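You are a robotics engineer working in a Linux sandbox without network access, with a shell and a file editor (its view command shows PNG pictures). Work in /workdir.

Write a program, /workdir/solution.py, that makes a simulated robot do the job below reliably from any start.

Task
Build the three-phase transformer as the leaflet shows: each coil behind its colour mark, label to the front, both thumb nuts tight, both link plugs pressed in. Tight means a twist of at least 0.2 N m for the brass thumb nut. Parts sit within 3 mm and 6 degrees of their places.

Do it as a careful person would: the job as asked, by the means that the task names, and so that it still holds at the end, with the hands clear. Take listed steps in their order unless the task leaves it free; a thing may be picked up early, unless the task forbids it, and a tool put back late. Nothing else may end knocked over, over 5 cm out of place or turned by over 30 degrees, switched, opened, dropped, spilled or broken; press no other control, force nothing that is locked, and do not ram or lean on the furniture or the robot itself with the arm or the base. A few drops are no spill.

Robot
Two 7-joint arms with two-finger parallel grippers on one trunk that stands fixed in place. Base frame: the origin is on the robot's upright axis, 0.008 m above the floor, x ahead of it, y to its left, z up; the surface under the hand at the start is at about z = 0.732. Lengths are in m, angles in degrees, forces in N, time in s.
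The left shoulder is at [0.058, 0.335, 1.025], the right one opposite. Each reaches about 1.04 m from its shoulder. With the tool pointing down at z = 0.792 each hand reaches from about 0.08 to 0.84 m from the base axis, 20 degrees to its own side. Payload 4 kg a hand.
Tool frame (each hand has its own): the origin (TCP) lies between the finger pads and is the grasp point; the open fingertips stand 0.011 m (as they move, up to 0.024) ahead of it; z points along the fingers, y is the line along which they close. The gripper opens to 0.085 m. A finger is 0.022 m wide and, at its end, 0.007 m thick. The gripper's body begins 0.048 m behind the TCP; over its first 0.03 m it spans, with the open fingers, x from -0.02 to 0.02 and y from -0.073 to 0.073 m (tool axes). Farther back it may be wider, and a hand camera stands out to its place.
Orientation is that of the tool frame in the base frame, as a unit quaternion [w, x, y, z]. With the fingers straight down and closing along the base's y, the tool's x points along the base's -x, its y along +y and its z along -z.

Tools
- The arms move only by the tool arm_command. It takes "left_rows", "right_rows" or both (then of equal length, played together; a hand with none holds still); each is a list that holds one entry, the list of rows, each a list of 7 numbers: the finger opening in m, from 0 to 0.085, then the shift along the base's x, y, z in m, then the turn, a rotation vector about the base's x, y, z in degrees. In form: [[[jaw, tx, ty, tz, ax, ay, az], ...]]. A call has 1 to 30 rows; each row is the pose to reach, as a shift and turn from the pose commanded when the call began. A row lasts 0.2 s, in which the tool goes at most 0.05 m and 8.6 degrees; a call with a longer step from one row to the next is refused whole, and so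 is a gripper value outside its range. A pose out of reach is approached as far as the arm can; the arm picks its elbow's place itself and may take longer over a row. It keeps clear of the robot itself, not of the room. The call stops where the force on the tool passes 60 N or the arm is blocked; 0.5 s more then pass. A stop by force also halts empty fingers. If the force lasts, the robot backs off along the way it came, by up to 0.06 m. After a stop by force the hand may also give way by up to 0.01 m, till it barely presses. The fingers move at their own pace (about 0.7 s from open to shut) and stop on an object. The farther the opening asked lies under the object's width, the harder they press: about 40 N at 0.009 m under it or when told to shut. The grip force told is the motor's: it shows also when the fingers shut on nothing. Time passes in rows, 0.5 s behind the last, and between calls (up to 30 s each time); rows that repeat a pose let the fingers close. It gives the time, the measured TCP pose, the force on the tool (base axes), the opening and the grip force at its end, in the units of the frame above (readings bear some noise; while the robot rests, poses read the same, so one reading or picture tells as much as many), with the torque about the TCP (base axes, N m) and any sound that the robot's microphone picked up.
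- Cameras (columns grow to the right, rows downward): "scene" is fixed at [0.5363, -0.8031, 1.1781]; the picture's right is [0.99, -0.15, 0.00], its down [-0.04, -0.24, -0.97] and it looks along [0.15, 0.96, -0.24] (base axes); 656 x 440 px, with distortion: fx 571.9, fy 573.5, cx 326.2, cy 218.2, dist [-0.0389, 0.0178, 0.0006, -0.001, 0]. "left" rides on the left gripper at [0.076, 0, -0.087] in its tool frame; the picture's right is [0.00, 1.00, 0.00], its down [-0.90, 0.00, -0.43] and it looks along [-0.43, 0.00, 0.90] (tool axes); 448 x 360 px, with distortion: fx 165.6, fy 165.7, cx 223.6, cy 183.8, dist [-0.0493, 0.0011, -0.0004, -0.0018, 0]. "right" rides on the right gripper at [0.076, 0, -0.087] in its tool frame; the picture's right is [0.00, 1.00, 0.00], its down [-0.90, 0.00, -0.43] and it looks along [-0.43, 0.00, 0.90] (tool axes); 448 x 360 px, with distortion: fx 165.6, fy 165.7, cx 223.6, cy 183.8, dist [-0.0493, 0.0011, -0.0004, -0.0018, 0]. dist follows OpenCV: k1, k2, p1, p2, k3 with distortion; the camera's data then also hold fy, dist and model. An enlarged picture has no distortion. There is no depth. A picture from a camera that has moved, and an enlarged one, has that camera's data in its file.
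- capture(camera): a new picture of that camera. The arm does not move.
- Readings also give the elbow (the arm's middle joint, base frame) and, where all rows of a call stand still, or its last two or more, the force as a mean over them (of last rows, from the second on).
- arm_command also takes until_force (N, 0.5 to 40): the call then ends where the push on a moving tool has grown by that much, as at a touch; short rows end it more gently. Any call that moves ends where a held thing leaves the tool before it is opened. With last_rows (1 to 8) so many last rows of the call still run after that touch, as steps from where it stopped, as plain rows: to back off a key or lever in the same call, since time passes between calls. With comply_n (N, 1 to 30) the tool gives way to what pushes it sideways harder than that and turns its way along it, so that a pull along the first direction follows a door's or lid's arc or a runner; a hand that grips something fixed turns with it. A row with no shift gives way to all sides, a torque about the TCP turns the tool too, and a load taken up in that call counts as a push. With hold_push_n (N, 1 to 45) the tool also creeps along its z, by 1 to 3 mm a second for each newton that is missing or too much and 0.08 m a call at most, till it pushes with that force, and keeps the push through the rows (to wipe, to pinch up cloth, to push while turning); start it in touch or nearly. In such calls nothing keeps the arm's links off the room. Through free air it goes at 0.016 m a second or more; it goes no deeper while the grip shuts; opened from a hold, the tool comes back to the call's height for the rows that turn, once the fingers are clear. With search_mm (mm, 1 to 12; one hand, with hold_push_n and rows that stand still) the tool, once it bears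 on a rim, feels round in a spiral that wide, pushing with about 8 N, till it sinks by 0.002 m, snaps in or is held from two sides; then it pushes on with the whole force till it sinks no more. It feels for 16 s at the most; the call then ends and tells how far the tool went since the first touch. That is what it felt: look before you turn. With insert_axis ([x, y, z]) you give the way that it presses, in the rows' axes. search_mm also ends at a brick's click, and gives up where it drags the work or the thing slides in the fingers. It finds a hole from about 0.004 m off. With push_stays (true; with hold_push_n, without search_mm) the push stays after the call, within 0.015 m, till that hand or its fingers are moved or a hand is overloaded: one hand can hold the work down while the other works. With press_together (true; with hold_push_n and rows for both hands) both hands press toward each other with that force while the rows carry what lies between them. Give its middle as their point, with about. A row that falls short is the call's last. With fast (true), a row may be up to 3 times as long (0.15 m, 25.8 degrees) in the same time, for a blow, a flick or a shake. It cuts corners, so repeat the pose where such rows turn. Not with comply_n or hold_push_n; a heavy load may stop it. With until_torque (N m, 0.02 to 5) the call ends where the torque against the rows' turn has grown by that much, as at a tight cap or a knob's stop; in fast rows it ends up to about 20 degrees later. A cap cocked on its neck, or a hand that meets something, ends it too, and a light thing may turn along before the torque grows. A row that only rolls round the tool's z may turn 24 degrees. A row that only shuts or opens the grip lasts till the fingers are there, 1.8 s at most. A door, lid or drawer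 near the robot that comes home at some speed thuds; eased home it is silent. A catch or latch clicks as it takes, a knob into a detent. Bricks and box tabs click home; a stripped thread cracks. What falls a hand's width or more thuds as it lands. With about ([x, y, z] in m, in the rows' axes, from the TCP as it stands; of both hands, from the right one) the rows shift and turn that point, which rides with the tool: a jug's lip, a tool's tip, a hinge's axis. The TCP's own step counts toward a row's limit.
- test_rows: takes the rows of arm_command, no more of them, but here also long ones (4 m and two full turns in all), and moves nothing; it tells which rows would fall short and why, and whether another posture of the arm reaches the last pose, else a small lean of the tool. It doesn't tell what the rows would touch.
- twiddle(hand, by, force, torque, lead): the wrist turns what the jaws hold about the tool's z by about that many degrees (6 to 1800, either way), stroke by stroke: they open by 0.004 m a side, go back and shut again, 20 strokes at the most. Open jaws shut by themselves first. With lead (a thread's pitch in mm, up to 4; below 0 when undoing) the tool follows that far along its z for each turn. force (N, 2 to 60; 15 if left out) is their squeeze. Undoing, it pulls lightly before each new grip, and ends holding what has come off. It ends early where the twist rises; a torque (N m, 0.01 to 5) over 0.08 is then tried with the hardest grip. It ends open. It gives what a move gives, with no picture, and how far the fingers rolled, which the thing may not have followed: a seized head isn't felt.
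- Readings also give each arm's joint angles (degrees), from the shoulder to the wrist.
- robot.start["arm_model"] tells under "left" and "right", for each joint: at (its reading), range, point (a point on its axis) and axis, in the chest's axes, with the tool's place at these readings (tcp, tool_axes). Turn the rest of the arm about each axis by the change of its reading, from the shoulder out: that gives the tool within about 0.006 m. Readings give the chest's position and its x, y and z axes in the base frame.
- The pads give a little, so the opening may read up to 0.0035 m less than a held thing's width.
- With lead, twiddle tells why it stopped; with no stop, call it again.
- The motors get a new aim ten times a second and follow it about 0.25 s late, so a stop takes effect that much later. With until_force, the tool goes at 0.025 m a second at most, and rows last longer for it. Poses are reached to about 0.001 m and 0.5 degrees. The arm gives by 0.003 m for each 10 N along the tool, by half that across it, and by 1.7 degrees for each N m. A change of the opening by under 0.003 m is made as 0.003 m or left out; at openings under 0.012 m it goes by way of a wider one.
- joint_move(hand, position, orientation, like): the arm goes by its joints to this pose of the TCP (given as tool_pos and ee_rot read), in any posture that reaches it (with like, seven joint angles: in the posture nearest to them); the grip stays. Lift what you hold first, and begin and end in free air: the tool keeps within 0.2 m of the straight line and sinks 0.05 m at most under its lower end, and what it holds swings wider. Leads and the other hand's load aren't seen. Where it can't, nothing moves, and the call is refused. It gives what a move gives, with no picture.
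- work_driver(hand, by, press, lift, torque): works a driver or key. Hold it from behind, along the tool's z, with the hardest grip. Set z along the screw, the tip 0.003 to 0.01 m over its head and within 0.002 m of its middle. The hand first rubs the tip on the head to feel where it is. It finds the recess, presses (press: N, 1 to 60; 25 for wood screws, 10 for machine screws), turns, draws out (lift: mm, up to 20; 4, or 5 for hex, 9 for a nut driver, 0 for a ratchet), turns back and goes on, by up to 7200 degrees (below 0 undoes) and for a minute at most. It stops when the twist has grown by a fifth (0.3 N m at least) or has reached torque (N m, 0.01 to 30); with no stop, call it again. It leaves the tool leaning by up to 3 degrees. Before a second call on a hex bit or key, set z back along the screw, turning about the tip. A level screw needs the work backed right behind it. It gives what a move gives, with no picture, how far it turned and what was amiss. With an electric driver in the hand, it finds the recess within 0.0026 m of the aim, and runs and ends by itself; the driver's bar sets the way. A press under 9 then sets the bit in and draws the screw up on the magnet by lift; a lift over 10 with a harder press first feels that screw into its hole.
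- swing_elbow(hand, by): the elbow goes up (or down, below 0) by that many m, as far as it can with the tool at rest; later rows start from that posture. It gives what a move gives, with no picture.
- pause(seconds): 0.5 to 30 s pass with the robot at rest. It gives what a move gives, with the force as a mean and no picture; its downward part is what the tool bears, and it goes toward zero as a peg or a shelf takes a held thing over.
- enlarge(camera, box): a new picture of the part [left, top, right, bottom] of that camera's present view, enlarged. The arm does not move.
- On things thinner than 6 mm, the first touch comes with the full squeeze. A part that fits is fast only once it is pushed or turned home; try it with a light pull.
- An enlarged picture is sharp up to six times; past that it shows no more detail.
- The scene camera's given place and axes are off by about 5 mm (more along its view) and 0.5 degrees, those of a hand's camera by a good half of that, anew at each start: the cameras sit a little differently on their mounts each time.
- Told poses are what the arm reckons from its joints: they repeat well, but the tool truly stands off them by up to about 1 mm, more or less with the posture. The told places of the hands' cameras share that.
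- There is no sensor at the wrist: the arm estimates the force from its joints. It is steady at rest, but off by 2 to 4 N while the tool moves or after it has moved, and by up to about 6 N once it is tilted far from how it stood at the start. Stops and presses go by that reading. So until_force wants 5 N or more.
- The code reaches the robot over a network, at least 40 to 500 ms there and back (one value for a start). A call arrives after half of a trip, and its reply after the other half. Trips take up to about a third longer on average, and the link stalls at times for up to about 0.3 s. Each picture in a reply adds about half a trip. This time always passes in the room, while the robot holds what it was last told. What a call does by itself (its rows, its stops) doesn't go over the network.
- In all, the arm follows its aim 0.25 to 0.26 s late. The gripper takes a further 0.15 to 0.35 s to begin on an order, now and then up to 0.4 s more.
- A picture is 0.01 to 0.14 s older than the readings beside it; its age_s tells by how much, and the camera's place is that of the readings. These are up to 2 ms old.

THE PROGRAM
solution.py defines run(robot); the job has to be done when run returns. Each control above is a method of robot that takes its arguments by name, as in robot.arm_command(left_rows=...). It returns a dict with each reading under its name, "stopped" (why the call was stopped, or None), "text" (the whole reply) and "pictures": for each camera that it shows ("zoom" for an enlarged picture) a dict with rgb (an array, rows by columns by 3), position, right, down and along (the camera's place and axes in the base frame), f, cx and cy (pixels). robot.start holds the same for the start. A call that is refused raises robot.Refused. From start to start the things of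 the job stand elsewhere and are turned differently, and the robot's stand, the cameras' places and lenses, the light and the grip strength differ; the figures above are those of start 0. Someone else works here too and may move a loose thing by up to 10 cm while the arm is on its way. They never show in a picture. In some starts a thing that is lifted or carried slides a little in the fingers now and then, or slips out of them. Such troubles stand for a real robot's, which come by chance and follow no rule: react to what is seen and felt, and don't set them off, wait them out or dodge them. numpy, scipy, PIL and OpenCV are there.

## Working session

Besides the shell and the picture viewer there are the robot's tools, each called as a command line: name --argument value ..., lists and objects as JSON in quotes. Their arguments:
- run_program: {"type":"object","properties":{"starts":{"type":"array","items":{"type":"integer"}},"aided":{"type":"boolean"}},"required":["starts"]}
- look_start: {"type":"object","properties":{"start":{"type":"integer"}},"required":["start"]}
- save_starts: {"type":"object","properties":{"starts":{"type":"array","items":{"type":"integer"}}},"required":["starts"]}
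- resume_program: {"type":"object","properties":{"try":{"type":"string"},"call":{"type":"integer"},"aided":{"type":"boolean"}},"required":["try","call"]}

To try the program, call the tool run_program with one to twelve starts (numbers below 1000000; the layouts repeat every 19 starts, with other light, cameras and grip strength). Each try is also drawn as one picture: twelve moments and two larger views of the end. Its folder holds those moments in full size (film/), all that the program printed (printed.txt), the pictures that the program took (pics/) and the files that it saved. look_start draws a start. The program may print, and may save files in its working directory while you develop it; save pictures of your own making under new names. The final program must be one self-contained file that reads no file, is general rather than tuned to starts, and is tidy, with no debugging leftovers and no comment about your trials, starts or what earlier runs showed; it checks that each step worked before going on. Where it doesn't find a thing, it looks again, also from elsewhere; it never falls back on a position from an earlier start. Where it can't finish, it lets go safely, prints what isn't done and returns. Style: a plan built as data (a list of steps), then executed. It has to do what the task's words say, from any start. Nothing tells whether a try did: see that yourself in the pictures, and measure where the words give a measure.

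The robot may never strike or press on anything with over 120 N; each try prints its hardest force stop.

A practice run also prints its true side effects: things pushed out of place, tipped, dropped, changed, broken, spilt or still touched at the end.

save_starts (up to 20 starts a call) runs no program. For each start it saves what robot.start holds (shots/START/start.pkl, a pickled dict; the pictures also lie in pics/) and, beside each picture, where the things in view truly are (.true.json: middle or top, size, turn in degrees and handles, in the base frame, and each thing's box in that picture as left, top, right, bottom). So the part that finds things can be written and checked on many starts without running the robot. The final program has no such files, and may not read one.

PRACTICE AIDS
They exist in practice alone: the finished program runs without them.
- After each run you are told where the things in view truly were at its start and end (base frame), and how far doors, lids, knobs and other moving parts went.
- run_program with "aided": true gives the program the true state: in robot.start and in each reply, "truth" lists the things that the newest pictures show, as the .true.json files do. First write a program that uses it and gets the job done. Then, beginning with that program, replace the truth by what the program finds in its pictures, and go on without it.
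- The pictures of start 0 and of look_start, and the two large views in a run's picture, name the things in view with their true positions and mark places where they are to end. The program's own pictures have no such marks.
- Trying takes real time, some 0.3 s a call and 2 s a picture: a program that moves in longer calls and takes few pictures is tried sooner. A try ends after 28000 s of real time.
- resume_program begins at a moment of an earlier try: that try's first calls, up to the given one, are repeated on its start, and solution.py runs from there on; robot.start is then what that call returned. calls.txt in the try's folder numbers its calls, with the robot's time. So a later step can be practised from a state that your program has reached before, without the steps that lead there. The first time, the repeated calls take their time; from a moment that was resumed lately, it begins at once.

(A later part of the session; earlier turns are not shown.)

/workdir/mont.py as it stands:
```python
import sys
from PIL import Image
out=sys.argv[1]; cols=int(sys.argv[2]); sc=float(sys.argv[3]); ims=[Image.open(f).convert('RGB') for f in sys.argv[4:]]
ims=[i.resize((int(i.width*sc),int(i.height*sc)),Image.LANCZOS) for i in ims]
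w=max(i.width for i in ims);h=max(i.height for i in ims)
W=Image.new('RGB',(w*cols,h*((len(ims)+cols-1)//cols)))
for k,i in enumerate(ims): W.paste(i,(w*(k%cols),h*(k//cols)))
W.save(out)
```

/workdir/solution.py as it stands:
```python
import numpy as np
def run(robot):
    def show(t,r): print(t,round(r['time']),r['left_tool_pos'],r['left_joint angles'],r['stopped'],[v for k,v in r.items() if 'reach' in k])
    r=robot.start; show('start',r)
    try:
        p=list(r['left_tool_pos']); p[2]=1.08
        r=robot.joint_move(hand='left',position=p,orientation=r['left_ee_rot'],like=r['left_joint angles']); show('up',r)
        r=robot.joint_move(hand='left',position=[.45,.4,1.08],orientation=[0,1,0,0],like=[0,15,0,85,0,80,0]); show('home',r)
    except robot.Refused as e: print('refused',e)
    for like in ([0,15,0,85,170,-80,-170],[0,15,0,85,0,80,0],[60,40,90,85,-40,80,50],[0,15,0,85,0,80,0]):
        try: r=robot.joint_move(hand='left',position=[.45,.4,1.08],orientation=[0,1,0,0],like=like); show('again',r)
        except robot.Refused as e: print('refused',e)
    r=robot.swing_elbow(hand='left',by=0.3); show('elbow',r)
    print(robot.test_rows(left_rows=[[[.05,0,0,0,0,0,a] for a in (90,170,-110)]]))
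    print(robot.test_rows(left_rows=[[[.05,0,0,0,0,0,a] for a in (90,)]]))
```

```bash
cd /workdir && cat src/70*
```

```text
# ---------------------------------------------------------------------------
# Looking round, fetching parts and lining them up
# ---------------------------------------------------------------------------

NOMINAL_LEVEL = 0.74
SURVEY = [(0.5, 0.6), (0.5, 0.3), (0.5, 0.0), (0.74, 0.0), (0.76, 0.3), (0.74, 0.6)]
SURVEY_WINDOW = (94, 0, 354, 208)
CALIBRATION = [(180, 0), (90, 0), (0, 0), (-60, 0), (-45, 25), (90, -25)]


class Worker:
    """The robot at the bench. One hand works at a time; the other waits at its side."""

    def __init__(self, robot):
        self.hands = [Hand(robot, "left"), Hand(robot, "right")]
        self.hand, self.bench = self.hands[1], None
        self.offsets = itertools.cycle((0.0, 0.06, -0.06, 0.12, -0.12))
        self.overview, self.vacated = [], []    # the last survey, and what has been taken away since
        self.held, self.hold, self.leg = None, None, None
        self.mishaps = []                       # tool poses of picks that came to nothing

    # Moving about

    def dip(self, frames, reliefs):
        """How deep the hand and its load would dip into anything at these poses; below 0 if they are clear."""
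        load = placed(inv(self.hold), self.held.kind.shape.solids) if self.held else []
        points = skin(gripper(max(self.hand.opening, self.hand.jaw)) + load, 15 * MM)
        return max(relief.dip(np.array(frames), points, 15 * MM).max() for relief in reliefs)

    def travel(self, goal):
        """Moves the working hand to the goal by the lowest way that is clear."""
        hand = self.hand
        if self.bench is None:
            hand.move(goal)
            return
        reliefs, ways = self.bench.reliefs(self.held), []
        for level in min(hand.aim[2, 3], goal[2, 3]) + np.arange(0, 0.25, 0.01):
            first, second = (hand.within_reach(shift(z=level - end[2, 3]) @ end) if level > end[2, 3] else end
                             for end in (hand.aim, goal))
            dip = self.dip(hand.route([first, second], 0.015)[len(hand.route([first], 0.015)) - 1:], reliefs)
            ways.append((dip, [first, first, second, second, goal]))
            if dip < (-25 if self.held else -12) * MM:
                break
        hand.move(*min(ways, key=lambda way: way[0])[1], pace=0.025 if self.held else 0.04)

    def park(self):
        hand = self.hand
        place = np.array([0.36, hand.outward * 0.5, 1.05])
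        roll = lean_and_yaw(hand.pose)[1] - hand.bearing(hand.pose[:3, 3])
        self.travel(tool_pose(place, hand.bearing(place) + roll))

    def change_to(self, hand):
        if hand is not self.hand:
            self.park()
            self.hand = hand

    # Looking round

    def survey(self):
        """Pictures the whole bench, each time from other places."""
        self.change_to(self.hands[0])
        views, aside = [], next(self.offsets)
        for x, y in SURVEY:
            self.travel(self.hand.above(np.array([x, y, NOMINAL_LEVEL]), 0.4, aside))
            views.append(self.hand.snap(SURVEY_WINDOW))
        self.hand.tint = mat_tint([view.rgb for view in views])
        self.overview, self.vacated = views, []
        if self.bench:
            self.bench.parts = [part for part in self.bench.parts if part.fitted]
            self.bench.note(views, 1)

    def calibrate(self, base, blockers):
        """Looks at the base from all round to learn the camera's mount; returns the base's pose."""
        hand, centre, views = self.hand, apply(base, (0, 0, 0.05)), []
        for yaw, pitch in CALIBRATION:
            frame = pose(centre, base[:3, :3]) @ turn("z", yaw) @ turn("y", pitch) @ POINTING_DOWN
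            self.travel(hand.within_reach(frame @ shift(-0.02, 0, -0.17), centre))
            views.append(hand.look(centre, 0.115))
        hand.tint, hand.calibrated = mat_tint([view.rgb for view in views]), True
        return fit_mount(views, hand, base, blockers)

    def find_base(self):
        self.survey()
        base = recognise_base(self.overview, Chart(shift(z=NOMINAL_LEVEL), (0.2, 1.05), (-0.4, 0.9)))
        if base is None:
            raise Setback("the transformer base isn't in sight")
        self.bench = Bench(self.calibrate(base, []))
        self.bench.note(self.overview, 1)

    def find_holder(self):
        """Notes the plugs' holder as an obstacle; unrecognised, it counts as clutter."""
        holder = self.find(PLUG_HOLDER)
        if holder:
            holder.fitted = True

    def look_down(self, point, margin, aside, roll=0.0):
        """Two views of a place, from this far to either side of it."""
        self.change_to(self.hands[0])
        reliefs, views = self.bench.reliefs(), []
        for side in SIDES:
            for height in np.arange(0.25, 0.45, 0.02):
                frame = self.hand.above(point, height, -side * aside, roll)
                if self.dip([frame], reliefs) < -0.02:
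                    break
            self.travel(frame)
            views.append(self.hand.look(point, margin))
        return views

    def examine(self, kind, point):
        """Looks closely at a place and notes the parts of this kind there; returns the most upright, or None."""
        bench, reach, found = self.bench, max(kind.shape.radius + 0.03, 0.07), []
        views, chart = self.look_down(point, reach + 0.005, 0.055), bench.chart_round(point, reach)
        while len(bench.parts_of(kind)) < kind.count and (part := bench.discern(views, chart, kind)):
            bench.parts.append(part)
            found.append(part)
        part = max(found, key=lambda part: part.frame[2, 2], default=None)
        if part and (tilt(part.frame) > 10 or not all(view.frames(part.solids) for view in views)):
            self.inspect(part, views)
        bench.note(views, len(views))
        return next((each for each in [part] + found if each in bench.parts), None)

    def inspect(self, part, views):
        """Adds slanting views across a part's corners to tell for sure how it lies, or that it is none."""
        level_axis = min(part.frame[:3, :3].T, key=lambda axis: abs(axis[2]))
        roll = (heading(level_axis) - self.hand.bearing(part.middle)) % 90 - 45
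        views = views + self.look_down(part.middle, part.kind.shape.radius + 0.02, 0.14, roll)
        guesses = [part.frame @ move for move in [UPRIGHT] + part.kind.similar]
        frame, match = settle(views, part.kind, guesses, self.bench.level, self.bench.solids(part))
        if match > part.kind.least_match - 0.3:
            part.frame = frame
        else:
            self.bench.parts.remove(part)

    def places_to_look(self, kind, last):
        """Where the part was last seen, is kept or the overview hints at one, then where a new survey does."""
        bench = self.bench
        loose = [part for part in bench.parts_of(kind) if not part.fitted]
        if loose:
            last = last if last in loose else loose[0]
            bench.parts.remove(last)
            yield last.middle
        if kind is LINK_PLUG:
            yield from [holder.middle for holder in bench.parts_of(PLUG_HOLDER)]
        if not loose:
            yield from bench.likely_places(self.overview, kind, self.vacated)[0][:3]
        self.survey()
        yield from itertools.chain(*bench.likely_places(self.overview, kind, []))

    def find(self, kind, last=None):
        """A loose part of this kind, or None."""
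        return next(filter(None, (self.examine(kind, point) for point in self.places_to_look(kind, last))), None)

    def sight(self, part, slack):
        """Sees where a part near the fingers really is; returns whether it is there."""
        view = self.hand.look(corners(part.solids), 0.015)
        frame, match = follow([view], part.kind.shape, part.frame, slack, self.bench.solids(part))
        if match < part.kind.least_match - 0.25:
            return False
        part.frame = frame
        return True

    # Handling parts

    def hand_for(self, point):
        """The first hand that can point straight down at this place."""
        return next((hand for hand in self.hands if hand.reaches(tool_pose(point, 0))), self.hand)

    def take_over(self, hand):
        """Makes this hand ready for close work."""
        self.change_to(hand)
        if not hand.calibrated:
            self.calibrate(self.bench.base, self.bench.solids_of_parts())

    def pick(self, part, leg):
        hand, kind = leg.hand, part.kind
        part.frame = planned = min((part.frame @ way for way in kind.alike), key=lambda way: apart(way, leg.start)[1])
        self.take_over(hand)
        hand.jaw, self.leg = leg.width + 2 * FINGER_GAP, leg
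        self.vacated += part.solids
        self.travel(shift(z=STANDOFF) @ leg.start @ leg.hold)
        seen = self.sight(part, leeway((2, 2, 0.4), (0.3, 0.3, 2)))
        distance, angle = apart(planned, part.frame)
        if not seen or distance > 6 * MM or angle > 8:
            self.leg = None
            raise Setback(f"the {kind.name} has moved")
        grasp = part.frame @ inv(planned) @ leg.start @ leg.hold
        hand.move(shift(z=STANDOFF) @ grasp)
        if hand.feel(grasp, 8):
            raise Setback(f"the fingers met something on their way to the {kind.name}")
        hand.grip(leg.width - 0.012)
        if not hand.holds(leg.width):
            raise Setback(f"the fingers missed the {kind.name}")
        self.held, self.hold = part, squared(inv(part.frame) @ grasp, leg.hold)
        hand.move(shift(z=STANDOFF) @ hand.aim, pace=0.008)

    def shove(self, part):
        """Pushes a part that can't be gripped to where there is more room."""
        self.take_over(hand := self.hand_for(part.middle))
        first, last = plan_shove(hand, self.bench, part, self.mishaps)
        self.mishaps.append(first)
        hand.jaw = 0.0
        self.travel(hand.within_reach(shift(z=STANDOFF) @ first))
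        if hand.feel(first, 8):
            raise Setback(f"the fingers met something beside the {part.kind.name}")
        hand.feel(last, 10)
        part.frame = pose(hand.pose[:3, 3] - first[:3, 3]) @ part.frame
        hand.move(nudged(hand.aim, step_between(last, first) / 8), pace=0.005)
        hand.move(hand.within_reach(shift(z=STANDOFF) @ hand.aim), pace=0.015)

    def sight_load(self):
        """Sees how the held part sits in the fingers now; returns the views, or None if it isn't recognised."""
        hand, part = self.hand, self.held
        if not hand.holds(self.leg.width):
            raise Setback(f"the {part.kind.name} has slipped out of the fingers")
        part.frame = hand.pose @ inv(self.hold)
        overhang = max(part.kind.shape.corners[:, 0].max() - 0.026, 0)
        near_end = part.middle + overhang * part.frame[:3, 0] * np.sign(self.hold[0, 0])
        views = [hand.look(near_end, 0.035), hand.look(near_end, 0.075)]
        guess, slack = views[0].tool @ inv(self.hold), leeway((2, 0.5, 1.5), (0.5, 3, 0.5), hand.pose)
        frame, match = follow(views, part.kind.shape, guess, slack, self.bench.solids(part))
        if match < part.kind.least_match or apart(guess, frame)[0] > 5 * MM:
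            again = follow(views, part.kind.shape, frame, 3 * slack, self.bench.solids(part))
            frame, match = again if again[1] > match + 0.05 else (frame, match)
        if match < part.kind.least_match - 0.4:
            return None
        part.frame, self.hold = frame, inv(frame) @ views[0].tool
        return views

    def line_up(self, seat, rise):
        """Holds the part this high over its seat, as seen together with the base; returns the tool's seated pose."""
        hand, part, bench = self.hand, self.held, self.bench
        self.travel(hand.within_reach(shift(z=rise + 0.03) @ bench.base @ seat @ self.hold))
        of_base = []
        for _ in range(5):
            views = self.sight_load()
            if not views:
                raise Setback(f"the {part.kind.name} isn't in the fingers as it was")
            for view in views + [hand.look(apply(bench.base, BASE.edges[:, :3]), 0.005)]:
                view.load = part.solids
                of_base.append(view)
            base, match = fit_edges(of_base, BASE, bench.base, leeway(1, 0.1), bench.solids_of_parts(part))
            seated = base @ seat @ self.hold
            if match < 0.25:
                raise Setback("the base isn't seen where it was")
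            if not has_room(hand, seated, self.leg.width, bench.reliefs(part)[0]):
                raise Setback(f"the {part.kind.name} has slid too far in the fingers")
            distance, angle = apart(shift(z=rise) @ seated, hand.pose)
            hand.move(shift(z=rise) @ seated, pace=0.005, until_force=15)
            if distance < 1.5 * MM and angle < 1.5:
                return seated
        raise Setback(f"the {part.kind.name} doesn't line up")

    def release(self):
        """Opens the fingers a little and draws the hand up."""
        hand = self.hand
        if self.held:
            self.held.frame = hand.pose @ inv(self.hold)
        self.held = self.leg = None
        hand.grip(max(hand.jaw, hand.opening + 2 * FINGER_GAP))
        hand.move(hand.within_reach(shift(z=STANDOFF) @ hand.aim), pace=0.015)

    def set_down(self, frame):
        hand = self.hand
        self.travel(hand.within_reach(shift(z=STANDOFF) @ frame @ self.hold))
        self.sight_load()
        hand.move(hand.within_reach(shift(z=0.04) @ frame @ self.hold), pace=0.015)
        hand.feel(hand.within_reach(shift(z=-0.02) @ frame @ self.hold), 6)
        self.release()

    def recover(self):
        """Frees the hand after a setback; a part that it still holds goes back onto the mat."""
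        hand, part, leg, bench = self.hand, self.held, self.leg, self.bench
        if part and not hand.holds(leg.width):
            self.release()
            part.frame = shift(z=bench.level + 0.02 - part.middle[2]) @ part.frame
            return
        if leg:
            self.mishaps.append(leg.start @ leg.hold)
        if not part:
            self.release()
            return
        hand.move(hand.within_reach(shift(z=STANDOFF) @ hand.aim), pace=0.008)
        lay = inv(bench.origin) @ levelled(part.kind.shape, leg.start, bench.level)
        self.set_down(resting(part.kind.shape, bench.free_spot(part, hand), pose(axes=lay[:3, :3])))

    def withdraw(self):
        self.recover()
        self.park()
```

```bash
cd /workdir && cat src/80*; cat mk.sh build.py dev.py drop.py
```

```text
# ---------------------------------------------------------------------------
# The steps of the leaflet
# ---------------------------------------------------------------------------

ATTEMPTS = 12
NUT_TORQUES = (0.4, 0.4, 0.4, 0.35, 0.3)    # N m, try by try: a weak grip slides before the full twist
NUT_PLAY = 1.3                              # mm left under each nut until both are down


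@dataclasses.dataclass
class Look:
    """A step that only finds something."""

    text: str
    do: object


@dataclasses.dataclass(eq=False)
class Fit:
    """A step that brings one part to its seat."""

    text: str
    kind: Kind
    place: tuple        # of the part's underside in the base's frame, in mm
    mouth: float        # height of that underside where the part first meets its guides, in mm
    part: Part = None

    @property
    def seat(self):
        return pose(np.array(self.place) * MM)

    @property
    def entry(self):
        return (self.mouth + 4 - self.place[2]) * MM

    def sits(self, bench, depth=0.0):
        """Whether the part, as last seen, is in its seat or up to this much deeper."""
        offset = inv(bench.base @ self.seat) @ self.part.frame
        angle = min(apart(offset, way)[1] for way in self.kind.alike)
        return (norm(offset[:2, 3]) < 3.5 * MM and -3 * MM - depth < offset[2, 3] < 3 * MM
                and (tilt(offset) if self.kind is THUMB_NUT else angle) < 6)

    def lower(self, hand, seated):
        """Feels down toward the tool's seated pose; returns whether it got there."""
        return hand.sink(seated, 8) < 3 * MM

    def insert(self, worker, seat):
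        """Puts the held part in its seat and lets go; returns whether it is seen to sit there."""
        for _ in range(3):
            if self.lower(worker.hand, worker.line_up(seat, self.entry)):
                worker.release()
                return worker.sight(self.part, leeway(1.5, 1.5)) and self.sits(worker.bench)
        raise Setback(f"the {self.kind.name} doesn't go down to its seat")

    def do(self, worker):
        for _ in range(6):
            self.part = worker.find(self.kind, self.part)
            if self.part is None:
                raise Setback(f"no loose {self.kind.name} is in sight")
            if self.sits(worker.bench):
                break
            leg = plan_leg(worker.hands, worker.bench, self.part, self, worker.mishaps)
            if leg is None:
                worker.shove(self.part)
                continue
            worker.pick(self.part, leg)
            if not leg.last:
                worker.set_down(leg.end)
            elif self.insert(worker, inv(worker.bench.base) @ leg.end):
                break
        else:
            raise Setback(f"the {self.kind.name} doesn't come to sit in its place")
        self.part.fitted = True


class PressIn(Fit):
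    """A step that brings a plug to its sockets and presses it home."""

    def lower(self, hand, seated):
        """Presses only once the pins have entered; the plug snaps as it goes home."""
        hand.heard, entered = "", (PIN_LENGTH - 4) * MM
        if hand.sink(seated, 7) > entered:
            hand.grope()
            if hand.sink(seated, 7) > entered:
                return False
        for force in (18, 28, 40):
            if "snap" not in hand.heard:
                hand.sink(seated, force)
        return "snap" in hand.heard


@dataclasses.dataclass(eq=False)
class Screw:
    """A step that turns a nut which is on its stud."""

    text: str
    fit: Fit

    def centre(self, worker):
        """Puts the open fingers round the nut, on its axis; returns how far it is above the bar."""
        hand, nut = worker.hand, self.fit.part
        nut.frame = pose(nut.frame[:3, 3])
        seen = worker.sight(nut, leeway((1, 1, 2), (1, 1, 3)))
        nut.fitted = seen and self.fit.sits(worker.bench, (THREAD_TOP - BAR_TOP) * MM)
        if not nut.fitted:
            raise Setback("the thumb nut isn't upright on its stud")
        tips = nut.frame[:3, 3] + (4 * MM + fingertip(0.026)) * UP
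        hand.move(tool_pose(tips, lean_and_yaw(hand.pose)[1]), pace=0.008)
        return (inv(worker.bench.base) @ nut.frame)[2, 3] - BAR_TOP * MM

    def spin(self, worker, turns, **options):
        """Turns the nut on; returns why that ended early, or None."""
        nut = self.fit.part
        stopped = worker.hand.twiddle(turns, **options)
        nut.frame = shift(z=-worker.hand.reading["fingers rolled"] / 360 * PITCH * MM) @ nut.frame
        return stopped

    def do(self, worker):
        if not self.fit.part.fitted:
            self.fit.do(worker)
        above = self.fit.part.middle + 0.04 * UP
        worker.take_over(hand := worker.hand_for(above))
        hand.jaw = 0.026 + 2 * FINGER_GAP
        worker.travel(tool_pose(above, hand.bearing(above)))
        self.centre(worker)
        self.turn(worker, self.centre(worker))
        worker.release()


class RunDown(Screw):
    """Runs a nut down to just above the bar; any farther, and it would lever up the bar's other end."""

    def turn(self, worker, gap):
        for _ in range(int(gap / MM / PITCH / 2) + 4):
            turns = (gap / MM - NUT_PLAY) / PITCH
            if abs(turns) < 0.6:
                return
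            self.spin(worker, float(np.clip(turns, -2, 2)))
            gap = self.centre(worker)
        raise Setback("the thumb nut doesn't run down")


class Tighten(Screw):
    """Turns a nut until it bears on the bar and takes the twist."""

    def turn(self, worker, gap):
        for torque in NUT_TORQUES[:1] * int(gap / MM / PITCH / 2) + NUT_TORQUES:
            tight = "torque asked" in str(self.spin(worker, 2, torque=torque))
            if self.centre(worker) < 2.7 * MM and tight:
                return
        raise Setback("the thumb nut doesn't come tight on the bar")


def make_plan():
    """The leaflet's steps, in its order."""
    names = {-1: "left", 1: "right"}
    nuts = {side: Fit(f"put the {names[side]} thumb nut on its stud", THUMB_NUT,
                      (side * STUD_X, CORE_Y, THREAD_TOP), STUD_TOP) for side in SIDES}
    return [
        Look("find the transformer base", Worker.find_base),
        *[Fit(f"put the {colour} coil on its limb", COILS[colour], (x, CORE_Y, RAIL_TOP), LIMB_TOP)
          for colour, x in LIMB_X.items()],
        Fit("lay the yoke on the limbs", IRON_YOKE, (0, CORE_Y, LIMB_TOP), LIMB_TOP),
        Fit("put the clamp bar over the yoke", CLAMP_BAR, (0, CORE_Y, BAR_TOP - BAR_HEIGHT), STUD_TOP - LIP),
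        nuts[-1],
        RunDown("run the left thumb nut down", nuts[-1]),
        nuts[1],
        RunDown("run the right thumb nut down", nuts[1]),
        *[Tighten(f"tighten the {names[side]} thumb nut", nuts[side]) for side in SIDES[::-1]],
        *[Tighten(f"make sure that the {names[side]} thumb nut is still tight", nuts[side]) for side in SIDES[::-1]],
        Look("find the plugs' holder", Worker.find_holder),
        *[PressIn(f"press the {names[side]} link plug in", LINK_PLUG,
                  (side * SOCKET_X, SOCKET_Y, SOCKET_TOP - PIN_LENGTH), SOCKET_TOP) for side in SIDES],
    ]


def carry_out(worker, step, troubles):
    """Tries a step until it has worked; returns whether it did."""
    for attempt in range(ATTEMPTS):
        try:
            if attempt:
                worker.recover()
            step.do(worker)
            return True
        except troubles as trouble:
            print(f"Could not {step.text}: {trouble}")
    return False


def run(robot):
    worker, plan, troubles = Worker(robot), make_plan(), (Setback, robot.Refused)
    while plan and carry_out(worker, plan[0], troubles):
        plan.pop(0)
    carry_out(worker, Look("take the hands clear", Worker.withdraw), troubles)
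    print("Not done: " + "; ".join(step.text for step in plan) if plan else "The transformer is built.")
#!/bin/bash
# mk.sh [words...] : dev build, optionally only the steps naming these words
python3 build.py dev.py
if [ $# -gt 0 ]; then printf "ONLY=(%s); FAKE=%s\n" "$(printf "'%s'," "$@")" "${FAKE:-True}" >> solution.py; fi
import glob,sys
s='\n\n'.join(open(f).read() for f in sorted(glob.glob('src/*.py'))+sys.argv[1:])
open('solution.py','w').write(s); compile(s,'solution.py','exec'); print(s.count('\n'),'lines')
# ---- development harness (not part of the final program) ----
import pickle as _pk, traceback as _tb, time as _time
np.set_printoptions(precision=1, suppress=True, linewidth=220)
_MODEL={"left": {"at": [4.45, 16.89, 36.57, 84.08, -10.02, 82.26, -147.75], "range": [[-175.0, 175.0], [-126.0, 126.0], [-175.0, 175.0], [2.0, 145.0], [-175.0, 175.0], [-117.0, 117.0], [-175.0, 175.0]], "point": [[0.06, 0.33, -0.1284], [0.0604, 0.3354, 0.0], [0.1218, 0.337, 0.2013], [0.186, 0.3269, 0.4015], [0.3639, 0.4318, 0.3726], [0.4527, 0.4877, 0.3585], [0.453, 0.4877, 0.191]], "axis": [[0.0, 0.0, -1.0], [0.0775, 0.997, 0.0], [0.2896, -0.0225, 0.9569], [-0.5061, 0.845, 0.1731], [0.8379, 0.5292, -0.1335], [-0.5339, 0.8455, 0.0006], [0.0008, 0.0012, -1.0]], "slides": [False, False, False, False, False, False, False], "tcp": [0.4531, 0.4879, 0.049], "tool_axes": [[-1.0, -0.0003, -0.0008], [-0.0003, 1.0, 0.0012], [0.0008, 0.0012, -1.0]]}, "right": {"at": [9.55, 29.19, 47.87, 83.72, -21.74, 76.73, -140.36], "range": [[-175.0, 175.0], [-126.0, 126.0], [-175.0, 175.0], [2.0, 145.0], [-175.0, 175.0], [-117.0, 117.0], [-175.0, 175.0]], "point": [[0.06, -0.33, -0.1284], [0.0609, -0.3353, 0.0], [0.1631, -0.3246, 0.1837], [0.2677, -0.3026, 0.365], [0.4271, -0.4273, 0.3148], [0.5066, -0.493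, 0.2905], [0.5065, -0.493, 0.123]], "axis": [[0.0, 0.0, 1.0], [-0.166, 0.9861, 0.0], [-0.4809, -0.081, -0.873], [0.5272, 0.7689, -0.3617], [-0.749, 0.6215, 0.2297], [0.6384, 0.7697, -0.0013], [0.001, 0.0009, 1.0]], "slides": [False, False, False, False, False, False, False], "tcp": [0.5064, -0.4931, -0.019], "tool_axes": [[-1.0, 0.0005, 0.001], [0.0005, 1.0, -0.0009], [-0.001, -0.0009, -1.0]]}}
_LOG=[]; _S=dict(n=0,pic=0,truth={},t=0)
def _log(*a): _LOG.append(f"[{_S['n']} p{_S['pic']} t{_S['t']:.0f}] "+' '.join(str(x) for x in a)); open('log.txt','a').write(_LOG[-1]+'\n')
def _md(s): return np.r_[s[:3]*1e3,np.degrees(s[3:])]
class _Robot:
    def __init__(s,r):
        s.r=r; s.start=r.start; s.Refused=r.Refused
        if r.start['time']>0:
            w=r.start['left_grip_width']; st=dict(r.arm_command(left_rows=[[[min(w+.01,.085),0,0,.02*k,0,0,0] for k in [0,0,0,*range(9),8]]]))
            st['pictures']={c:r.capture(camera=c)['pictures'][c] for c in('left','right')}
            st['arm_model']=_MODEL; s.start=st
    def __getattr__(s,name):
        def call(**k):
            r=getattr(s.r,name)(**k); _S['n']+=1; _S['pic']+=len(r.get('pictures') or ()); _S['t']=r.get('time',_S['t'])
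            for nm in {t['name'] for t in r.get('truth') or []}:
                if r.get('pictures'): _S['truth'][nm]=[t for t in r['truth'] if t['name']==nm]
            side=k.get('hand') or ('left' if 'left_rows' in k else 'right')
            extra={a:b for a,b in r.items() if a not in s.start and a not in('truth',) and 'allow' not in a and 'stop' not in a and not a.startswith(('left_','right_')) and name!='enlarge'}
            opts={a:b for a,b in k.items() if 'rows' not in a}
            if name not in('enlarge','capture') and (opts and opts!={'until_force':8} or r.get('stopped') or extra):
                _log(' ',name,opts,'| stop:',str(r.get('stopped')).split('; the commanded')[0].replace('the force on the tool changed by as much as was asked','TOUCH').replace('stopped in ',''),'|',extra or '',np.array(r.get(side+'_tool_pos',0))*1e3,'F',r.get(side+'_contact_force'),'M',r.get(side+'_moment'),'w',r.get(side+'_grip_width'),r.get(side+'_grip_force'))
            if name=='twiddle' and r.get('stopped'): _log('   TEXT',[l for l in r['text'].split('\n') if not l.startswith(('left','right','chest','time'))])
            return r
        return call
def _vs(kind,frame):
    m=apply(frame,kind.shape.middle); ts=[t for nm,l in _S['truth'].items() if nm.endswith(kind.name) for t in l]
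    if not ts: return f'at {m*1e3} yaw {heading(frame[:3,0]):.0f} tilt {tilt(frame):.0f}'
    t=min(ts,key=lambda t:norm(m-t['centre'])); return f"at {m*1e3} err {(m-t['centre'])*1e3} dyaw {wrap(heading(frame[:3,0])-t['yaw']):.0f} tilt {tilt(frame):.0f}/{t['tilt']}"
_KIND={id(k.shape):k for k in [*COILS.values(),IRON_YOKE,CLAMP_BAR,THUMB_NUT,LINK_PLUG,PLUG_HOLDER]}
def _dump(tag,views,**k):
    _pk.dump(dict(views=[dict(rgb=v.rgb,focus=v.focus,centre=v.centre,size=v.size,told=v.told,opening=v.opening) for v in views],eye=dict(mount=views[0].eye.mount,correction=views[0].eye.correction,tint=views[0].eye.tint),truth=_S['truth'],**k),open(f"{tag}_{_S['n']:04d}_{len(_LOG)}.pkl",'wb'))
def _wrap(owner,name,after):
    f=owner[name] if isinstance(owner,dict) else getattr(owner,name)
    def g(*a,**k):
        t0=_time.process_time(); r=f(*a,**k); _S['dt']=_time.process_time()-t0; after(r,*a,**k); return r
    owner.__setitem__(name,g) if isinstance(owner,dict) else setattr(owner,name,g)
def _a(r,views,kind,spot,level,blockers,*a): _log('recognise',kind.name,f'{r[1]:.2f} col {colour_fit(views,kind.shape,r[0]):.2f}',_vs(kind,r[0])); _dump('rec',views,kind=kind.name,spot=spot,level=level,blockers=blockers,result=r)
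_wrap(globals(),'recognise',_a)
def _a(r,views,shape,guess,slack,blockers):
    if any(f.name=='recognise' for f in _tb.extract_stack()): return
    k=_KIND[id(shape)]; T=inv(views[0].tool); _log('follow',k.name,f'{r[1]:.2f} col {colour_fit(views,shape,r[0]):.2f}','step(tool)',_md(step_between(T@guess@shift(*shape.middle),T@r[0]@shift(*shape.middle))),_vs(k,r[0])); _dump('fol',views,kind=k.name,guess=guess,slack=slack,blockers=blockers,result=r)
_wrap(globals(),'follow',_a)
def _a(r,views,shape,guess,slack,blockers,*a,**k):
    if shape is BASE and not k: _log('   base',f'{r[1]:.2f}',np.round(_md(step_between(guess,r[0])),2).tolist())
_wrap(globals(),'fit_edges',_a)
_wrap(globals(),'fit_mount',lambda r,views,eye,base,b:_log('mount',eye.side,np.round(_md(step_between(np.eye(4),eye.correction)),2).tolist(),'base',r[:3,3]*1e3,round(heading(r[:3,0]),1),round(tilt(r),2)))
def _a(r,hands,bench,part,step,m):
    if r is None: _log('leg NONE'); return
    d=lambda T:f"lean {180-tilt(T):.0f} roll {wrap(lean_and_yaw(T)[1]-r.hand.bearing(T[:3,3])):.0f}"
    _log('leg',r.hand.side,'last' if r.last else f'via {r.end[:3,3]*1e3} tilt {tilt(r.end):.0f}','tips',apply(r.hold,(0,0,fingertip(r.width)))*1e3,'w',r.width,'| pick',d(r.start@r.hold),f'tipped {apart(r.start,part.frame)[1]:.0f}','| put',d(r.end@r.hold),f"{_S['dt']:.1f}s")
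    k,c=bench.reliefs(); cv2.imwrite(f"relief_{_S['n']:04d}.png",np.uint8(np.clip(np.dstack([k.heights[::2,::2]*0+(k.heights[::2,::2]>0)*255,k.heights[::2,::2]*1800,np.sqrt(c.heights/.27)*255]),0,255))[::-1])
_wrap(globals(),'plan_leg',_a)
_wrap(globals(),'plan_shove',lambda r,h,b,p,m:_log('shove',r[0][:3,3]*1e3,r[1][:3,3]*1e3,'part',p.middle*1e3,f"{_S['dt']:.1f}s"))
_wrap(Arm,'sink',lambda r,s,g,f:_log(f'sink {f} gap {r*1e3:.1f}',s.force))
_wrap(Screw,'centre',lambda r,*a:_log(f'nut gap {r*1e3:.1f}'))
_wrap(Fit,'sits',lambda r,s,b,*a:norm((inv(b.base@s.seat)@s.part.frame)[:3,3])<.02 and _log('sits',r,_md(step_between(np.eye(4),inv(b.base@s.seat)@s.part.frame))))
_wrap(Worker,'survey',lambda r,s:_log('survey'))
_wrap(Arm,'grip',lambda r,s,o:_log('grip',round(o*1e3,1),'->',round(s.opening*1e3,1),s.read('grip_force'),'F',s.force))
_co=carry_out
def carry_out(worker,step,*a):
    _log('=====',step.text); return _co(worker,step,*a)
_print=print
def print(*a): _log('PRINT',*a)
ONLY=None
_mp=make_plan
def make_plan():
    P=_mp()
    if not ONLY: return P
    def fake(s):
        def do(w):
            if isinstance(s,Fit) and s.kind is not THUMB_NUT and FAKE: w.bench.parts.append(Part(s.kind,w.bench.base@s.seat,True))
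        return Look('skip',do)
    return [s if any(o in s.text for o in ONLY+('transformer base',)) else fake(s) for s in P]
_run=run
def run(robot):
    t0=_time.time()
    try: _run(_Robot(robot))
    except Exception: _log(_tb.format_exc())
    _print(_LOG[-1][-300:],'| setbacks',sum('Could not' in l for l in _LOG),'real',round(_time.time()-t0))
# ---- practice only: let go of each part once while it is carried ----
_tr=Worker.travel; _dropped=set()
def _travel(w,goal):
    if w.held and _S.get('step') not in _dropped and any(d in _S['step'] for d in DROP):
        _dropped.add(_S['step']); h=w.hand; mv=h.move
        rng=_S.setdefault('rng',np.random.default_rng(int(abs(w.bench.base.sum())*1e6)))
        def move(*stops,pace=0.04,**k):
            fr=h.route(stops,pace); n=max(int(len(fr)*rng.uniform(.1,1)),2); h.play(fr[:n-1]); h.jaw=h.opening+.012; h.play((fr+fr[-1:]*3)[n-1:n+2]); raise Setback(f'TEST DROP at {h.pose[:3,3]*1e3}')
        h.move=move
        try: _tr(w,goal)
        finally: del h.move
    _tr(w,goal)
Worker.travel=_travel
_co2=carry_out; ATTEMPTS=6
def carry_out(worker,step,*a):
    _S['step']=step.text
    if isinstance(step,Screw): return True
    if not _co2(worker,step,*a):
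        _S.setdefault('failed',[]).append(step.text)
        try: worker.recover()
        except Setback: pass
    if 'clear' in step.text: _print('FAILED',_S.get('failed'))
    return True
```

```bash
cd /workdir && cat src/40*; cat lg.sh rg.sh sb.sh pp.sh; ls runs | tail -20
```

```text
# ---------------------------------------------------------------------------
# Pictures, and fitting shapes to them
# ---------------------------------------------------------------------------

MAT_TINT = np.array([0.70, 1.0, 0.81])


def camera_pose(picture):
    axes = np.column_stack([picture[name] for name in ("right", "down", "along")])
    return pose(picture["position"], Rotation.from_matrix(axes).as_matrix())


def sample(image, pixels):
    """The image's values at an array of pixel positions, 0 outside it."""
    flat = pixels.reshape(-1, pixels.shape[-2], 2).astype(np.float32)
    return cv2.remap(image, flat, None, cv2.INTER_LINEAR).reshape(pixels.shape[:-1] + image.shape[2:])


def round_kernel(radius):
    return cv2.getStructuringElement(cv2.MORPH_ELLIPSE, (2 * int(round(radius)) + 1,) * 2)


def ramp(values, low, high):
    return np.clip((values - low) / (high - low), 0, 1)


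def mat_tint(pictures):
    """The green mat's colour in these pictures, with its green channel as 1."""
    pixels = np.vstack([rgb[::4, ::4].reshape(-1, 3) for rgb in pictures]).astype(float)
    red, green, blue = pixels.T
    mat = pixels[(green > 1.12 * red) & (green > 1.02 * blue) & (green > 40) & (green < 248)]
    return np.median(mat / mat[:, 1:2], 0) if len(mat) else MAT_TINT


def classify(rgb, tint):
    """For each of COLOURS, how much each pixel looks like it (0 to 1)."""
    image = cv2.GaussianBlur(rgb.astype(np.float32), (0, 0), 0.8) * np.float32(MAT_TINT / tint / 255)
    hue, saturation, value = cv2.split(cv2.cvtColor(image, cv2.COLOR_RGB2HSV))

    def hued(middle, spread, least):
        return ramp(np.abs(wrap(hue - middle)), spread + 3, spread - 3) * ramp(saturation, 0.8 * least, 1.2 * least)

    matlike = hued(145, 22, 0.17) * ramp(saturation, 0.46, 0.38)
    light = value / (np.median(value[matlike > 0.9]) if (matlike > 0.9).mean() > 0.03 else 0.65)
    grey, dark = ramp(saturation, 0.24, 0.14), ramp(light, 0.36, 0.24)
    glare = hued(150, 35, 0.06) * ramp(value, 0.9, 0.96)
    maps = {
        "mat": np.maximum(matlike * (1 - dark), glare),
        "red": hued(-2, 15, 0.33),
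        "green": hued(133, 15, 0.3) * ramp(saturation, 0.35, 0.43),
        "yellow": hued(55, 13, 0.38),
        "blue": hued(215, 22, 0.28),
        "orange": np.maximum(hued(28, 15, 0.36), hued(38, 14, 0.2) * ramp(value, 0.9, 0.96)),
        "brass": np.maximum(hued(65, 33, 0.2), ramp(saturation, 0.2, 0.1) * ramp(light, 1.05, 1.3)),
        "iron": np.maximum(grey * ramp(light, 1.3, 1.05), dark),
        "white": grey * ramp(light, 0.55, 0.85),
        "pin": 0.4 * (1 - hued(28, 15, 0.36)) + 0.6 * grey,
        "hole": ramp(light, 0.85, 0.55),
    }
    maps["holder"] = np.maximum(maps["white"], 0.8 * maps["orange"])
    maps["glossy green"] = np.maximum(maps["green"], 0.65 * maps["mat"])
    return np.stack([maps[name] for name in COLOURS]).astype(np.float32)


class View:
    """An enlarged picture from the hand camera, with where the camera and the hand were."""

    def __init__(self, eye, picture, opening):
        self.eye, self.rgb, self.focus = eye, picture["rgb"], picture["f"]
        self.centre = np.array([picture["cx"], picture["cy"]]) - 0.5
        self.size = np.array(self.rgb.shape[1::-1])
        self.told, self.opening, self.load = camera_pose(picture), opening, []
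        self.tone = cv2.GaussianBlur(np.sqrt(self.rgb.astype(np.float32) / 255 + 0.02), (0, 0), 0.8)

    @property
    def camera(self):
        return self.told @ self.eye.correction

    @property
    def tool(self):
        return self.told @ inv(self.eye.mount)

    @property
    def hand(self):
        return placed(self.tool, gripper(self.opening)[:FINGER_BOXES]) + self.load

    def unblocked(self):
        return ~self.cover(self.hand, MM) & self.rgb.any(2)

    def evidence(self):
        """For each colour and pixel: from 1 (it is that colour) to -1 (it isn't), 0 behind the hand."""
        return (2 * classify(self.rgb, self.eye.tint) - 1) * self.unblocked

    def without(self, boxes):
        """The same view with these boxes blanked out."""
        view = copy.copy(self)
        view.evidence = self.evidence * ~self.cover(boxes, MM / 2)
        return view

    def looks_like(self, *colours):
        return self.evidence[[COLOURS.index(colour) for colour in colours]].max(0)

    def project(self, points, camera=None):
        camera = self.camera if camera is None else camera
        local = (points - camera[:3, 3]) @ camera[:3, :3]
        return self.centre + self.focus * local[..., :2] / np.maximum(local[..., 2:], 0.005)

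    def scale(self, point):
        """Pixels per metre at this point."""
        return self.focus / max((point - self.camera[:3, 3]) @ self.camera[:3, 2], 0.02)

    def shows(self, pixels, border=0):
        return ((pixels > border) & (pixels < self.size - 1 - border)).all(-1)

    def frames(self, boxes):
        """Whether the boxes are wholly in the picture."""
        return self.shows(self.project(corners(boxes))).all()

    def cover(self, boxes, margin=0.0):
        """The pixels that these boxes, grown by the margin, cover."""
        mask = np.zeros(self.rgb.shape[:2], np.uint8)
        for middle, half in boxes:
            pixels = np.clip(self.project(apply(middle, CUBE * (half + margin))), -9000, 9000)
            cv2.fillConvexPoly(mask, cv2.convexHull(np.round(pixels).astype(np.int32)), 1)
        return mask > 0


class Match:
    """A shape's visible edge samples in one view, with the edges that the picture has across each of them."""

    def __init__(self, view, shape, frame, reach, blockers):
        eye = view.camera[:3, 3]
        edges = shape.outline(apply(inv(frame), eye))
        points = apply(frame, edges[:, :3])
        self.reach = float(np.clip(np.round(reach * view.scale(apply(frame, shape.middle))), 2, 25))
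        seen = view.shows(view.project(points), self.reach + 3)
        seen &= ~hidden(eye, points, placed(frame, shape.solids), -0.25 * MM)
        seen &= ~hidden(eye, points, view.hand + blockers, 0.8 * MM)
        self.view, self.expected = view, int(seen.sum())
        self.points, self.normals, self.targets = np.zeros((0, 3)), np.zeros((0, 2)), np.zeros(0)
        self.strengths = None
        if self.expected:
            self.pair(frame, edges[seen])

    def pair(self, frame, edges):
        """Pairs each sample with the nearest clear edge."""
        pixels = self.view.project(apply(frame, edges[:, :3]))
        along = self.view.project(apply(frame, edges[:, :3] + 1e-4 * edges[:, 3:])) - pixels
        along /= norm(along, axis=1, keepdims=True) + 1e-12
        across = np.c_[-along[:, 1], along[:, 0]]
        offsets = np.arange(-self.reach - 1, self.reach + 1.1, 0.5)
        scan = pixels[:, None] + offsets[:, None] * across[:, None]
        profile = np.mean([sample(self.view.tone, scan + k * along[:, None]) for k in range(-2, 3)], 0)
        slope = norm(profile[:, 2:] - profile[:, :-2], axis=2)
        before, here, after, offsets = slope[:, :-2], slope[:, 1:-1], slope[:, 2:], offsets[2:-2]
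        strengths = (here >= np.maximum(before, after)) * here / (here + 0.03)
        merit = strengths * np.exp(-(offsets / self.reach) ** 2)
        best = np.arange(len(edges)), merit.argmax(1)
        curve = np.minimum(before[best] - 2 * here[best] + after[best], -1e-9)
        targets = (pixels * across).sum(1) + offsets[best[1]] + 0.25 * (before[best] - after[best]) / curve
        found = merit[best] > 0.22
        self.points, self.normals, self.targets = edges[found, :3], across[found], targets[found]
        self.strengths = strengths[found]

    def errors(self, frame, camera=None):
        return (self.view.project(apply(frame, self.points), camera) * self.normals).sum(1) - self.targets

    def residuals(self, frame):
        """The errors in pixels, with those of stray pairs damped."""
        errors, soft = self.errors(frame), self.reach / 4
        return np.sign(errors) * soft * np.sqrt(np.log1p((errors / soft) ** 2))

    def support(self, offsets, blur):
        """For each row of offsets (pixels across the samples): how much edge the samples meet there."""
        table = cv2.GaussianBlur(self.strengths, (0, 1), 2 * blur) * 5 * blur
        rows = np.broadcast_to(np.arange(len(table), dtype=np.float32), offsets.shape)
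        return cv2.remap(table, 2 * (offsets + self.reach), rows, cv2.INTER_LINEAR).sum(1)


def leeway(shifts, turns, frame=np.eye(4)):
    """How far a fit may stray: shifts in mm and turns in degrees, along and about the frame's axes."""
    sizes = np.r_[np.broadcast_to(shifts, 3) * MM, np.radians(np.broadcast_to(turns, 3))]
    return np.kron(np.eye(2), frame[:3, :3]) * sizes


def strayed(shape, frame, step):
    """The pose shifted, and turned about the shape's middle."""
    return nudged(frame @ shift(*shape.middle), step) @ shift(*-shape.middle)


def search_edges(views, shape, guess, slack, blockers):
    """The pose within the slack at which the most edge samples lie on edges, by a broad random search."""
    matches = [Match(view, shape, guess, 4 * MM, blockers) for view in views]
    matches = [match for match in matches if len(match.points)]
    if not matches:
        return guess
    gains = [np.float32([match.errors(strayed(shape, guess, step)) - match.errors(guess) for step in slack.T])
             for match in matches]
    random, count = np.random.default_rng(0), sum(match.expected for match in matches)
    steps = np.zeros((128, 6), np.float32)
    for size in np.geomspace(1, 0.04, 9):
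        moves = random.standard_normal((len(steps), 1536 // len(steps), 6), np.float32) * float(size)
        moves *= random.random(moves.shape) < 0.6
        moves[:, 0] = 0
        tried = steps[:, None] + moves
        support = sum(match.support(tried.reshape(-1, 6) @ gain, 0.6 + float(size))
                      for match, gain in zip(matches, gains))
        scores = support.reshape(tried.shape[:2]) / count - 0.002 * (tried ** 2).sum(2)
        order = np.argsort(-scores.max(1))[:int(0.75 * len(steps))]
        steps = tried[order, scores.argmax(1)[order]]
    return strayed(shape, guess, slack @ steps[0])


def fit_edges(views, shape, guess, slack, blockers, reaches=(2.5, 1.5, 0.8, 0.5)):
    """Refines a pose on the nearest edges; returns it with the share of edges that agree."""
    def residuals(steps):
        frame = strayed(shape, guess, slack @ steps)
        return np.concatenate([match.residuals(frame) for match in matches] + [steps])

    steps, frame = np.zeros(6), guess
    for reach in reaches:
        matches = [Match(view, shape, frame, reach * MM, blockers) for view in views]
        steps = least_squares(residuals, steps, method="lm", max_nfev=70).x
        frame = strayed(shape, guess, slack @ steps)
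    agreeing = sum((np.abs(match.errors(frame)) < 1).sum() for match in matches)
    return frame, agreeing / max(sum(match.expected for match in matches), 30)


def best_fit(fits):
    return max(fits, key=lambda fit: fit[1])


def fit_mount(views, eye, base, blockers):
    """Finds how the camera really sits on the hand from views of the base; returns the base's pose."""
    slacks = [leeway(4, 0.5), leeway(10, (0.05, 0.05, 3))] + [leeway(0.25, 0.04)] * len(views)
    slack = np.concatenate([np.diag(each) for each in slacks])
    start, steps = eye.correction, np.zeros(len(slack))

    def unpack(steps):
        mount, frame, *wobbles = (steps * slack).reshape(-1, 6)
        correction = start @ nudged(np.eye(4), mount)
        cameras = [nudged(view.told, wobble) @ correction for view, wobble in zip(views, wobbles)]
        return correction, nudged(base, frame), cameras

    def residuals(steps):
        _, frame, cameras = unpack(steps)
        return np.concatenate([match.errors(frame, camera)[close] for match, camera, close
                               in zip(matches, cameras, agreeing)] + [steps])

    def seen_in(view):
        guesses = [climb([view], BASE, [shift(z=rise * MM) @ base], leeway((5, 5, 0), 0))[0] for rise in (-7, 0, 7)]
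        return best_fit(fit_edges([view], BASE, guess, leeway(5, 0.5), blockers, reaches=(4, 3, 1.5, 0.8))
                        for guess in guesses + [base])[0]

    frames = [seen_in(view) for view in views]
    matches = [Match(view, BASE, frame, 0.8 * MM, blockers) for view, frame in zip(views, frames)]
    agreeing = [np.abs(match.errors(frame)) < 0.7 for match, frame in zip(matches, frames)]
    eye.correction, base, _ = unpack(least_squares(residuals, steps, method="lm").x)
    return base


def colour_score(views, shape, axes, middles, stride=1):
    """For many poses at once: the apparent area of the shape that has the right colour less the area
    that hasn't, and its whole apparent area."""
    cells, normals = np.float32(shape.cells - shape.middle)[::stride], np.float32(shape.normals)[::stride]
    paint = shape.paint[::stride]
    weights = np.where(paint == COLOURS.index("hole"), np.float32(5), np.float32(1))
    score = whole = 0
    for view in views:
        camera = view.camera
        turned = np.float32(camera[:3, :3].T @ axes)
        places = np.float32((middles - camera[:3, 3]) @ camera[:3, :3])
        local = turned @ cells.T + places[:, :, None]
        sight = -(places / norm(places, axis=1, keepdims=True) ** 3)[:, None] @ turned
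        areas = np.maximum(sight[:, 0] @ normals.T, 0) * weights
        pixels = (local[:, :2] / local[:, 2:]).transpose(0, 2, 1) * view.focus + np.float32(view.centre)
        for colour in np.unique(paint):
            chosen = paint == colour
            score += (sample(view.evidence[colour], pixels[:, chosen]) * areas[:, chosen]).sum(1)
        whole += areas.sum(1)
    return score, whole


def colour_fit(views, shape, frame):
    """How well the colours match at this pose, from -1 to 1."""
    score, whole = colour_score(views, shape, frame[None, :3, :3], apply(frame, shape.middle)[None])
    return float(score[0] / whole[0])


def climb(views, shape, frames, slack, keep=1, rounds=14):
    """Improves many poses by random steps, dropping the worse ones; returns the best few."""
    random, tries = np.random.default_rng(0), 10
    axes = np.array([frame[:3, :3] for frame in frames])
    middles = np.array([apply(frame, shape.middle) for frame in frames])
    for count in range(rounds):
        tries = min(max(tries, 240 // len(axes)), 60)
        steps = random.normal(size=(len(axes), tries, 6)) * 0.12 ** (count / rounds)
        steps *= random.random(steps.shape) < 0.6
        steps[:, 0] = 0
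        steps = steps.reshape(-1, 6) @ slack.T
        axes = Rotation.from_rotvec(steps[:, 3:]).as_matrix() @ np.repeat(axes, tries, 0)
        middles = np.repeat(middles, tries, 0) + steps[:, :3]
        scores = colour_score(views, shape, axes, middles, 5 if len(axes) > 400 else 1)[0].reshape(-1, tries)
        order = np.argsort(-scores.max(1))[:max(keep, int(0.55 * len(scores)))]
        best = order * tries + scores.argmax(1)[order]
        axes, middles = axes[best], middles[best]
    return [pose(middle, turned) @ shift(*-shape.middle) for turned, middle in zip(axes, middles)]


class Chart:
    """A level grid over a part of the bench, onto which views are drawn."""

    CELL = 2 * MM

    def __init__(self, frame, x_range, y_range):
        x, y = np.meshgrid(np.arange(*x_range, self.CELL), np.arange(*y_range, self.CELL))
        self.frame, self.points = frame, apply(frame, np.stack([x, y, 0 * x], -1))

    def draw(self, views, colours, height=0.0, known=()):
        """The mean evidence for any of the colours at this height; known things count against."""
        total, seen = 0, 0
        for view in views:
            pixels = view.project(self.points + height * UP)
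            weight = np.where(view.cover(known, MM), np.float32(-0.1), np.float32(1))
            total += sample(np.where(weight < 0, weight, view.looks_like(*colours)), pixels)
            seen += sample(np.abs(weight) * view.unblocked, pixels)
        return ((total - 0.05) / (seen + 0.05)).astype(np.float32)

    def spots(self, image, length, width, count):
        """The best places for a patch of this size that stands out from its surroundings."""
        reach = int((length / 2 + 0.015) / self.CELL)
        x, y = np.meshgrid(*[np.arange(-reach, reach + 1) * self.CELL] * 2)
        angles = np.arange(0, 180, 6) if length > 2 * width else [0]
        responses = []
        for angle in np.radians(angles):
            along, across = x * np.cos(angle) + y * np.sin(angle), y * np.cos(angle) - x * np.sin(angle)
            outside = np.hypot(np.maximum(np.abs(along) - (length - width) / 2, 0), across) - width / 2
            core, rim = outside < 0, np.abs(outside - 0.009) < 0.004
            kernel = np.float32(0.6 * core / core.sum() - 0.4 * rim / rim.sum())
            responses.append(cv2.filter2D(image, -1, kernel, borderType=cv2.BORDER_REPLICATE))
        best, turns, found = np.max(responses, 0), np.argmax(responses, 0), []
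        while len(found) < count and best.max() > 0.15:
            cell = np.unravel_index(best.argmax(), best.shape)
            spot = pose(self.points[cell], self.frame[:3, :3]) @ turn("z", angles[turns[cell]])
            found.append((best[cell], spot))
            near = np.abs(apply(inv(spot), self.points)[..., :2]) < (0.7 * length, 0.7 * width)
            best[near.all(-1)] = 0
        return found
#!/bin/bash
# short log: drops poor recognitions and base fits
grep -vE "recognise [a-z ]+ (-|0\.[0-7])|    base |grip .* 0\.[0-9] F" runs/$1/log.txt | sed -E 's/ +/ /g; s/\[ /[/g; s/arm_command//; s/until_force/uf/; s/ \(left hand\)//; s/step\(tool\)/st/; s/ M \[.*//; s/recognise/rec/; s/follow/fol/; s/link plug/plug/; s/thumb nut/nut/; s/at \[[^]]*\] err/err/' | uniq | cut -c1-${2:-170}
f () 
{ 
    ./lg.sh $1 300 | grep -vE "sits|uf': 15" | awk -v a=$2 -v b=$3 '{n=substr($1,2)+0} n>=a&&n<=b' | sed -E "s/\| stop: None \|//; s/0000+[0-9]//; s/\(1 is at the shoulder\)//" | grep -v "PRINT.*ended early" | cut -c1-${4:-170}
}
f "$@"
#!/bin/bash
for d in runs/$1; do echo "-- $d"; grep -E "Could not|Traceback" $d/log.txt | sed -E 's/PRINT Could not (put|lay|press|run|find) the //; s/ (on its (limb|stud)|on the limbs|over the yoke| in):/:/; s/; the commanded.*//; s/ t[0-9]+\]/]/; s/thumb //g; s/link //g; s/\(left hand\)//; s/stopped in //; s/a move ended early/MEE/; s/ +/ /g' | awk '{k=$0; sub(/^[^]]*\]/,"",k); gsub(/[0-9]/,"",k); if(k==p){n++}else{if(n)print "    x" n+1; n=0; print}; p=k} END{if(n)print "    x" n+1}' | cut -c1-${2:-130}; done
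#!/bin/bash
# pp.sh RUN cols scale n1 n2 ... (n = picture count from the log)
r=$1; c=$2; s=$3; shift 3; fs=""
for n in "$@"; do fs="$fs $(ls -v runs/$r/pics/*zoom.png | sed -n ${n}p)"; done
python3 mont.py tmp/a.png $c $s $fs
024_start204
024_start205
024_start206
024_start207
024_start208
024_start209
024_start210
024_start211
024_start213
025_start213
026_start213
027_start1
027_start12
027_start13
027_start16
027_start2
027_start4
027_start6
027_start9
028_start6
```

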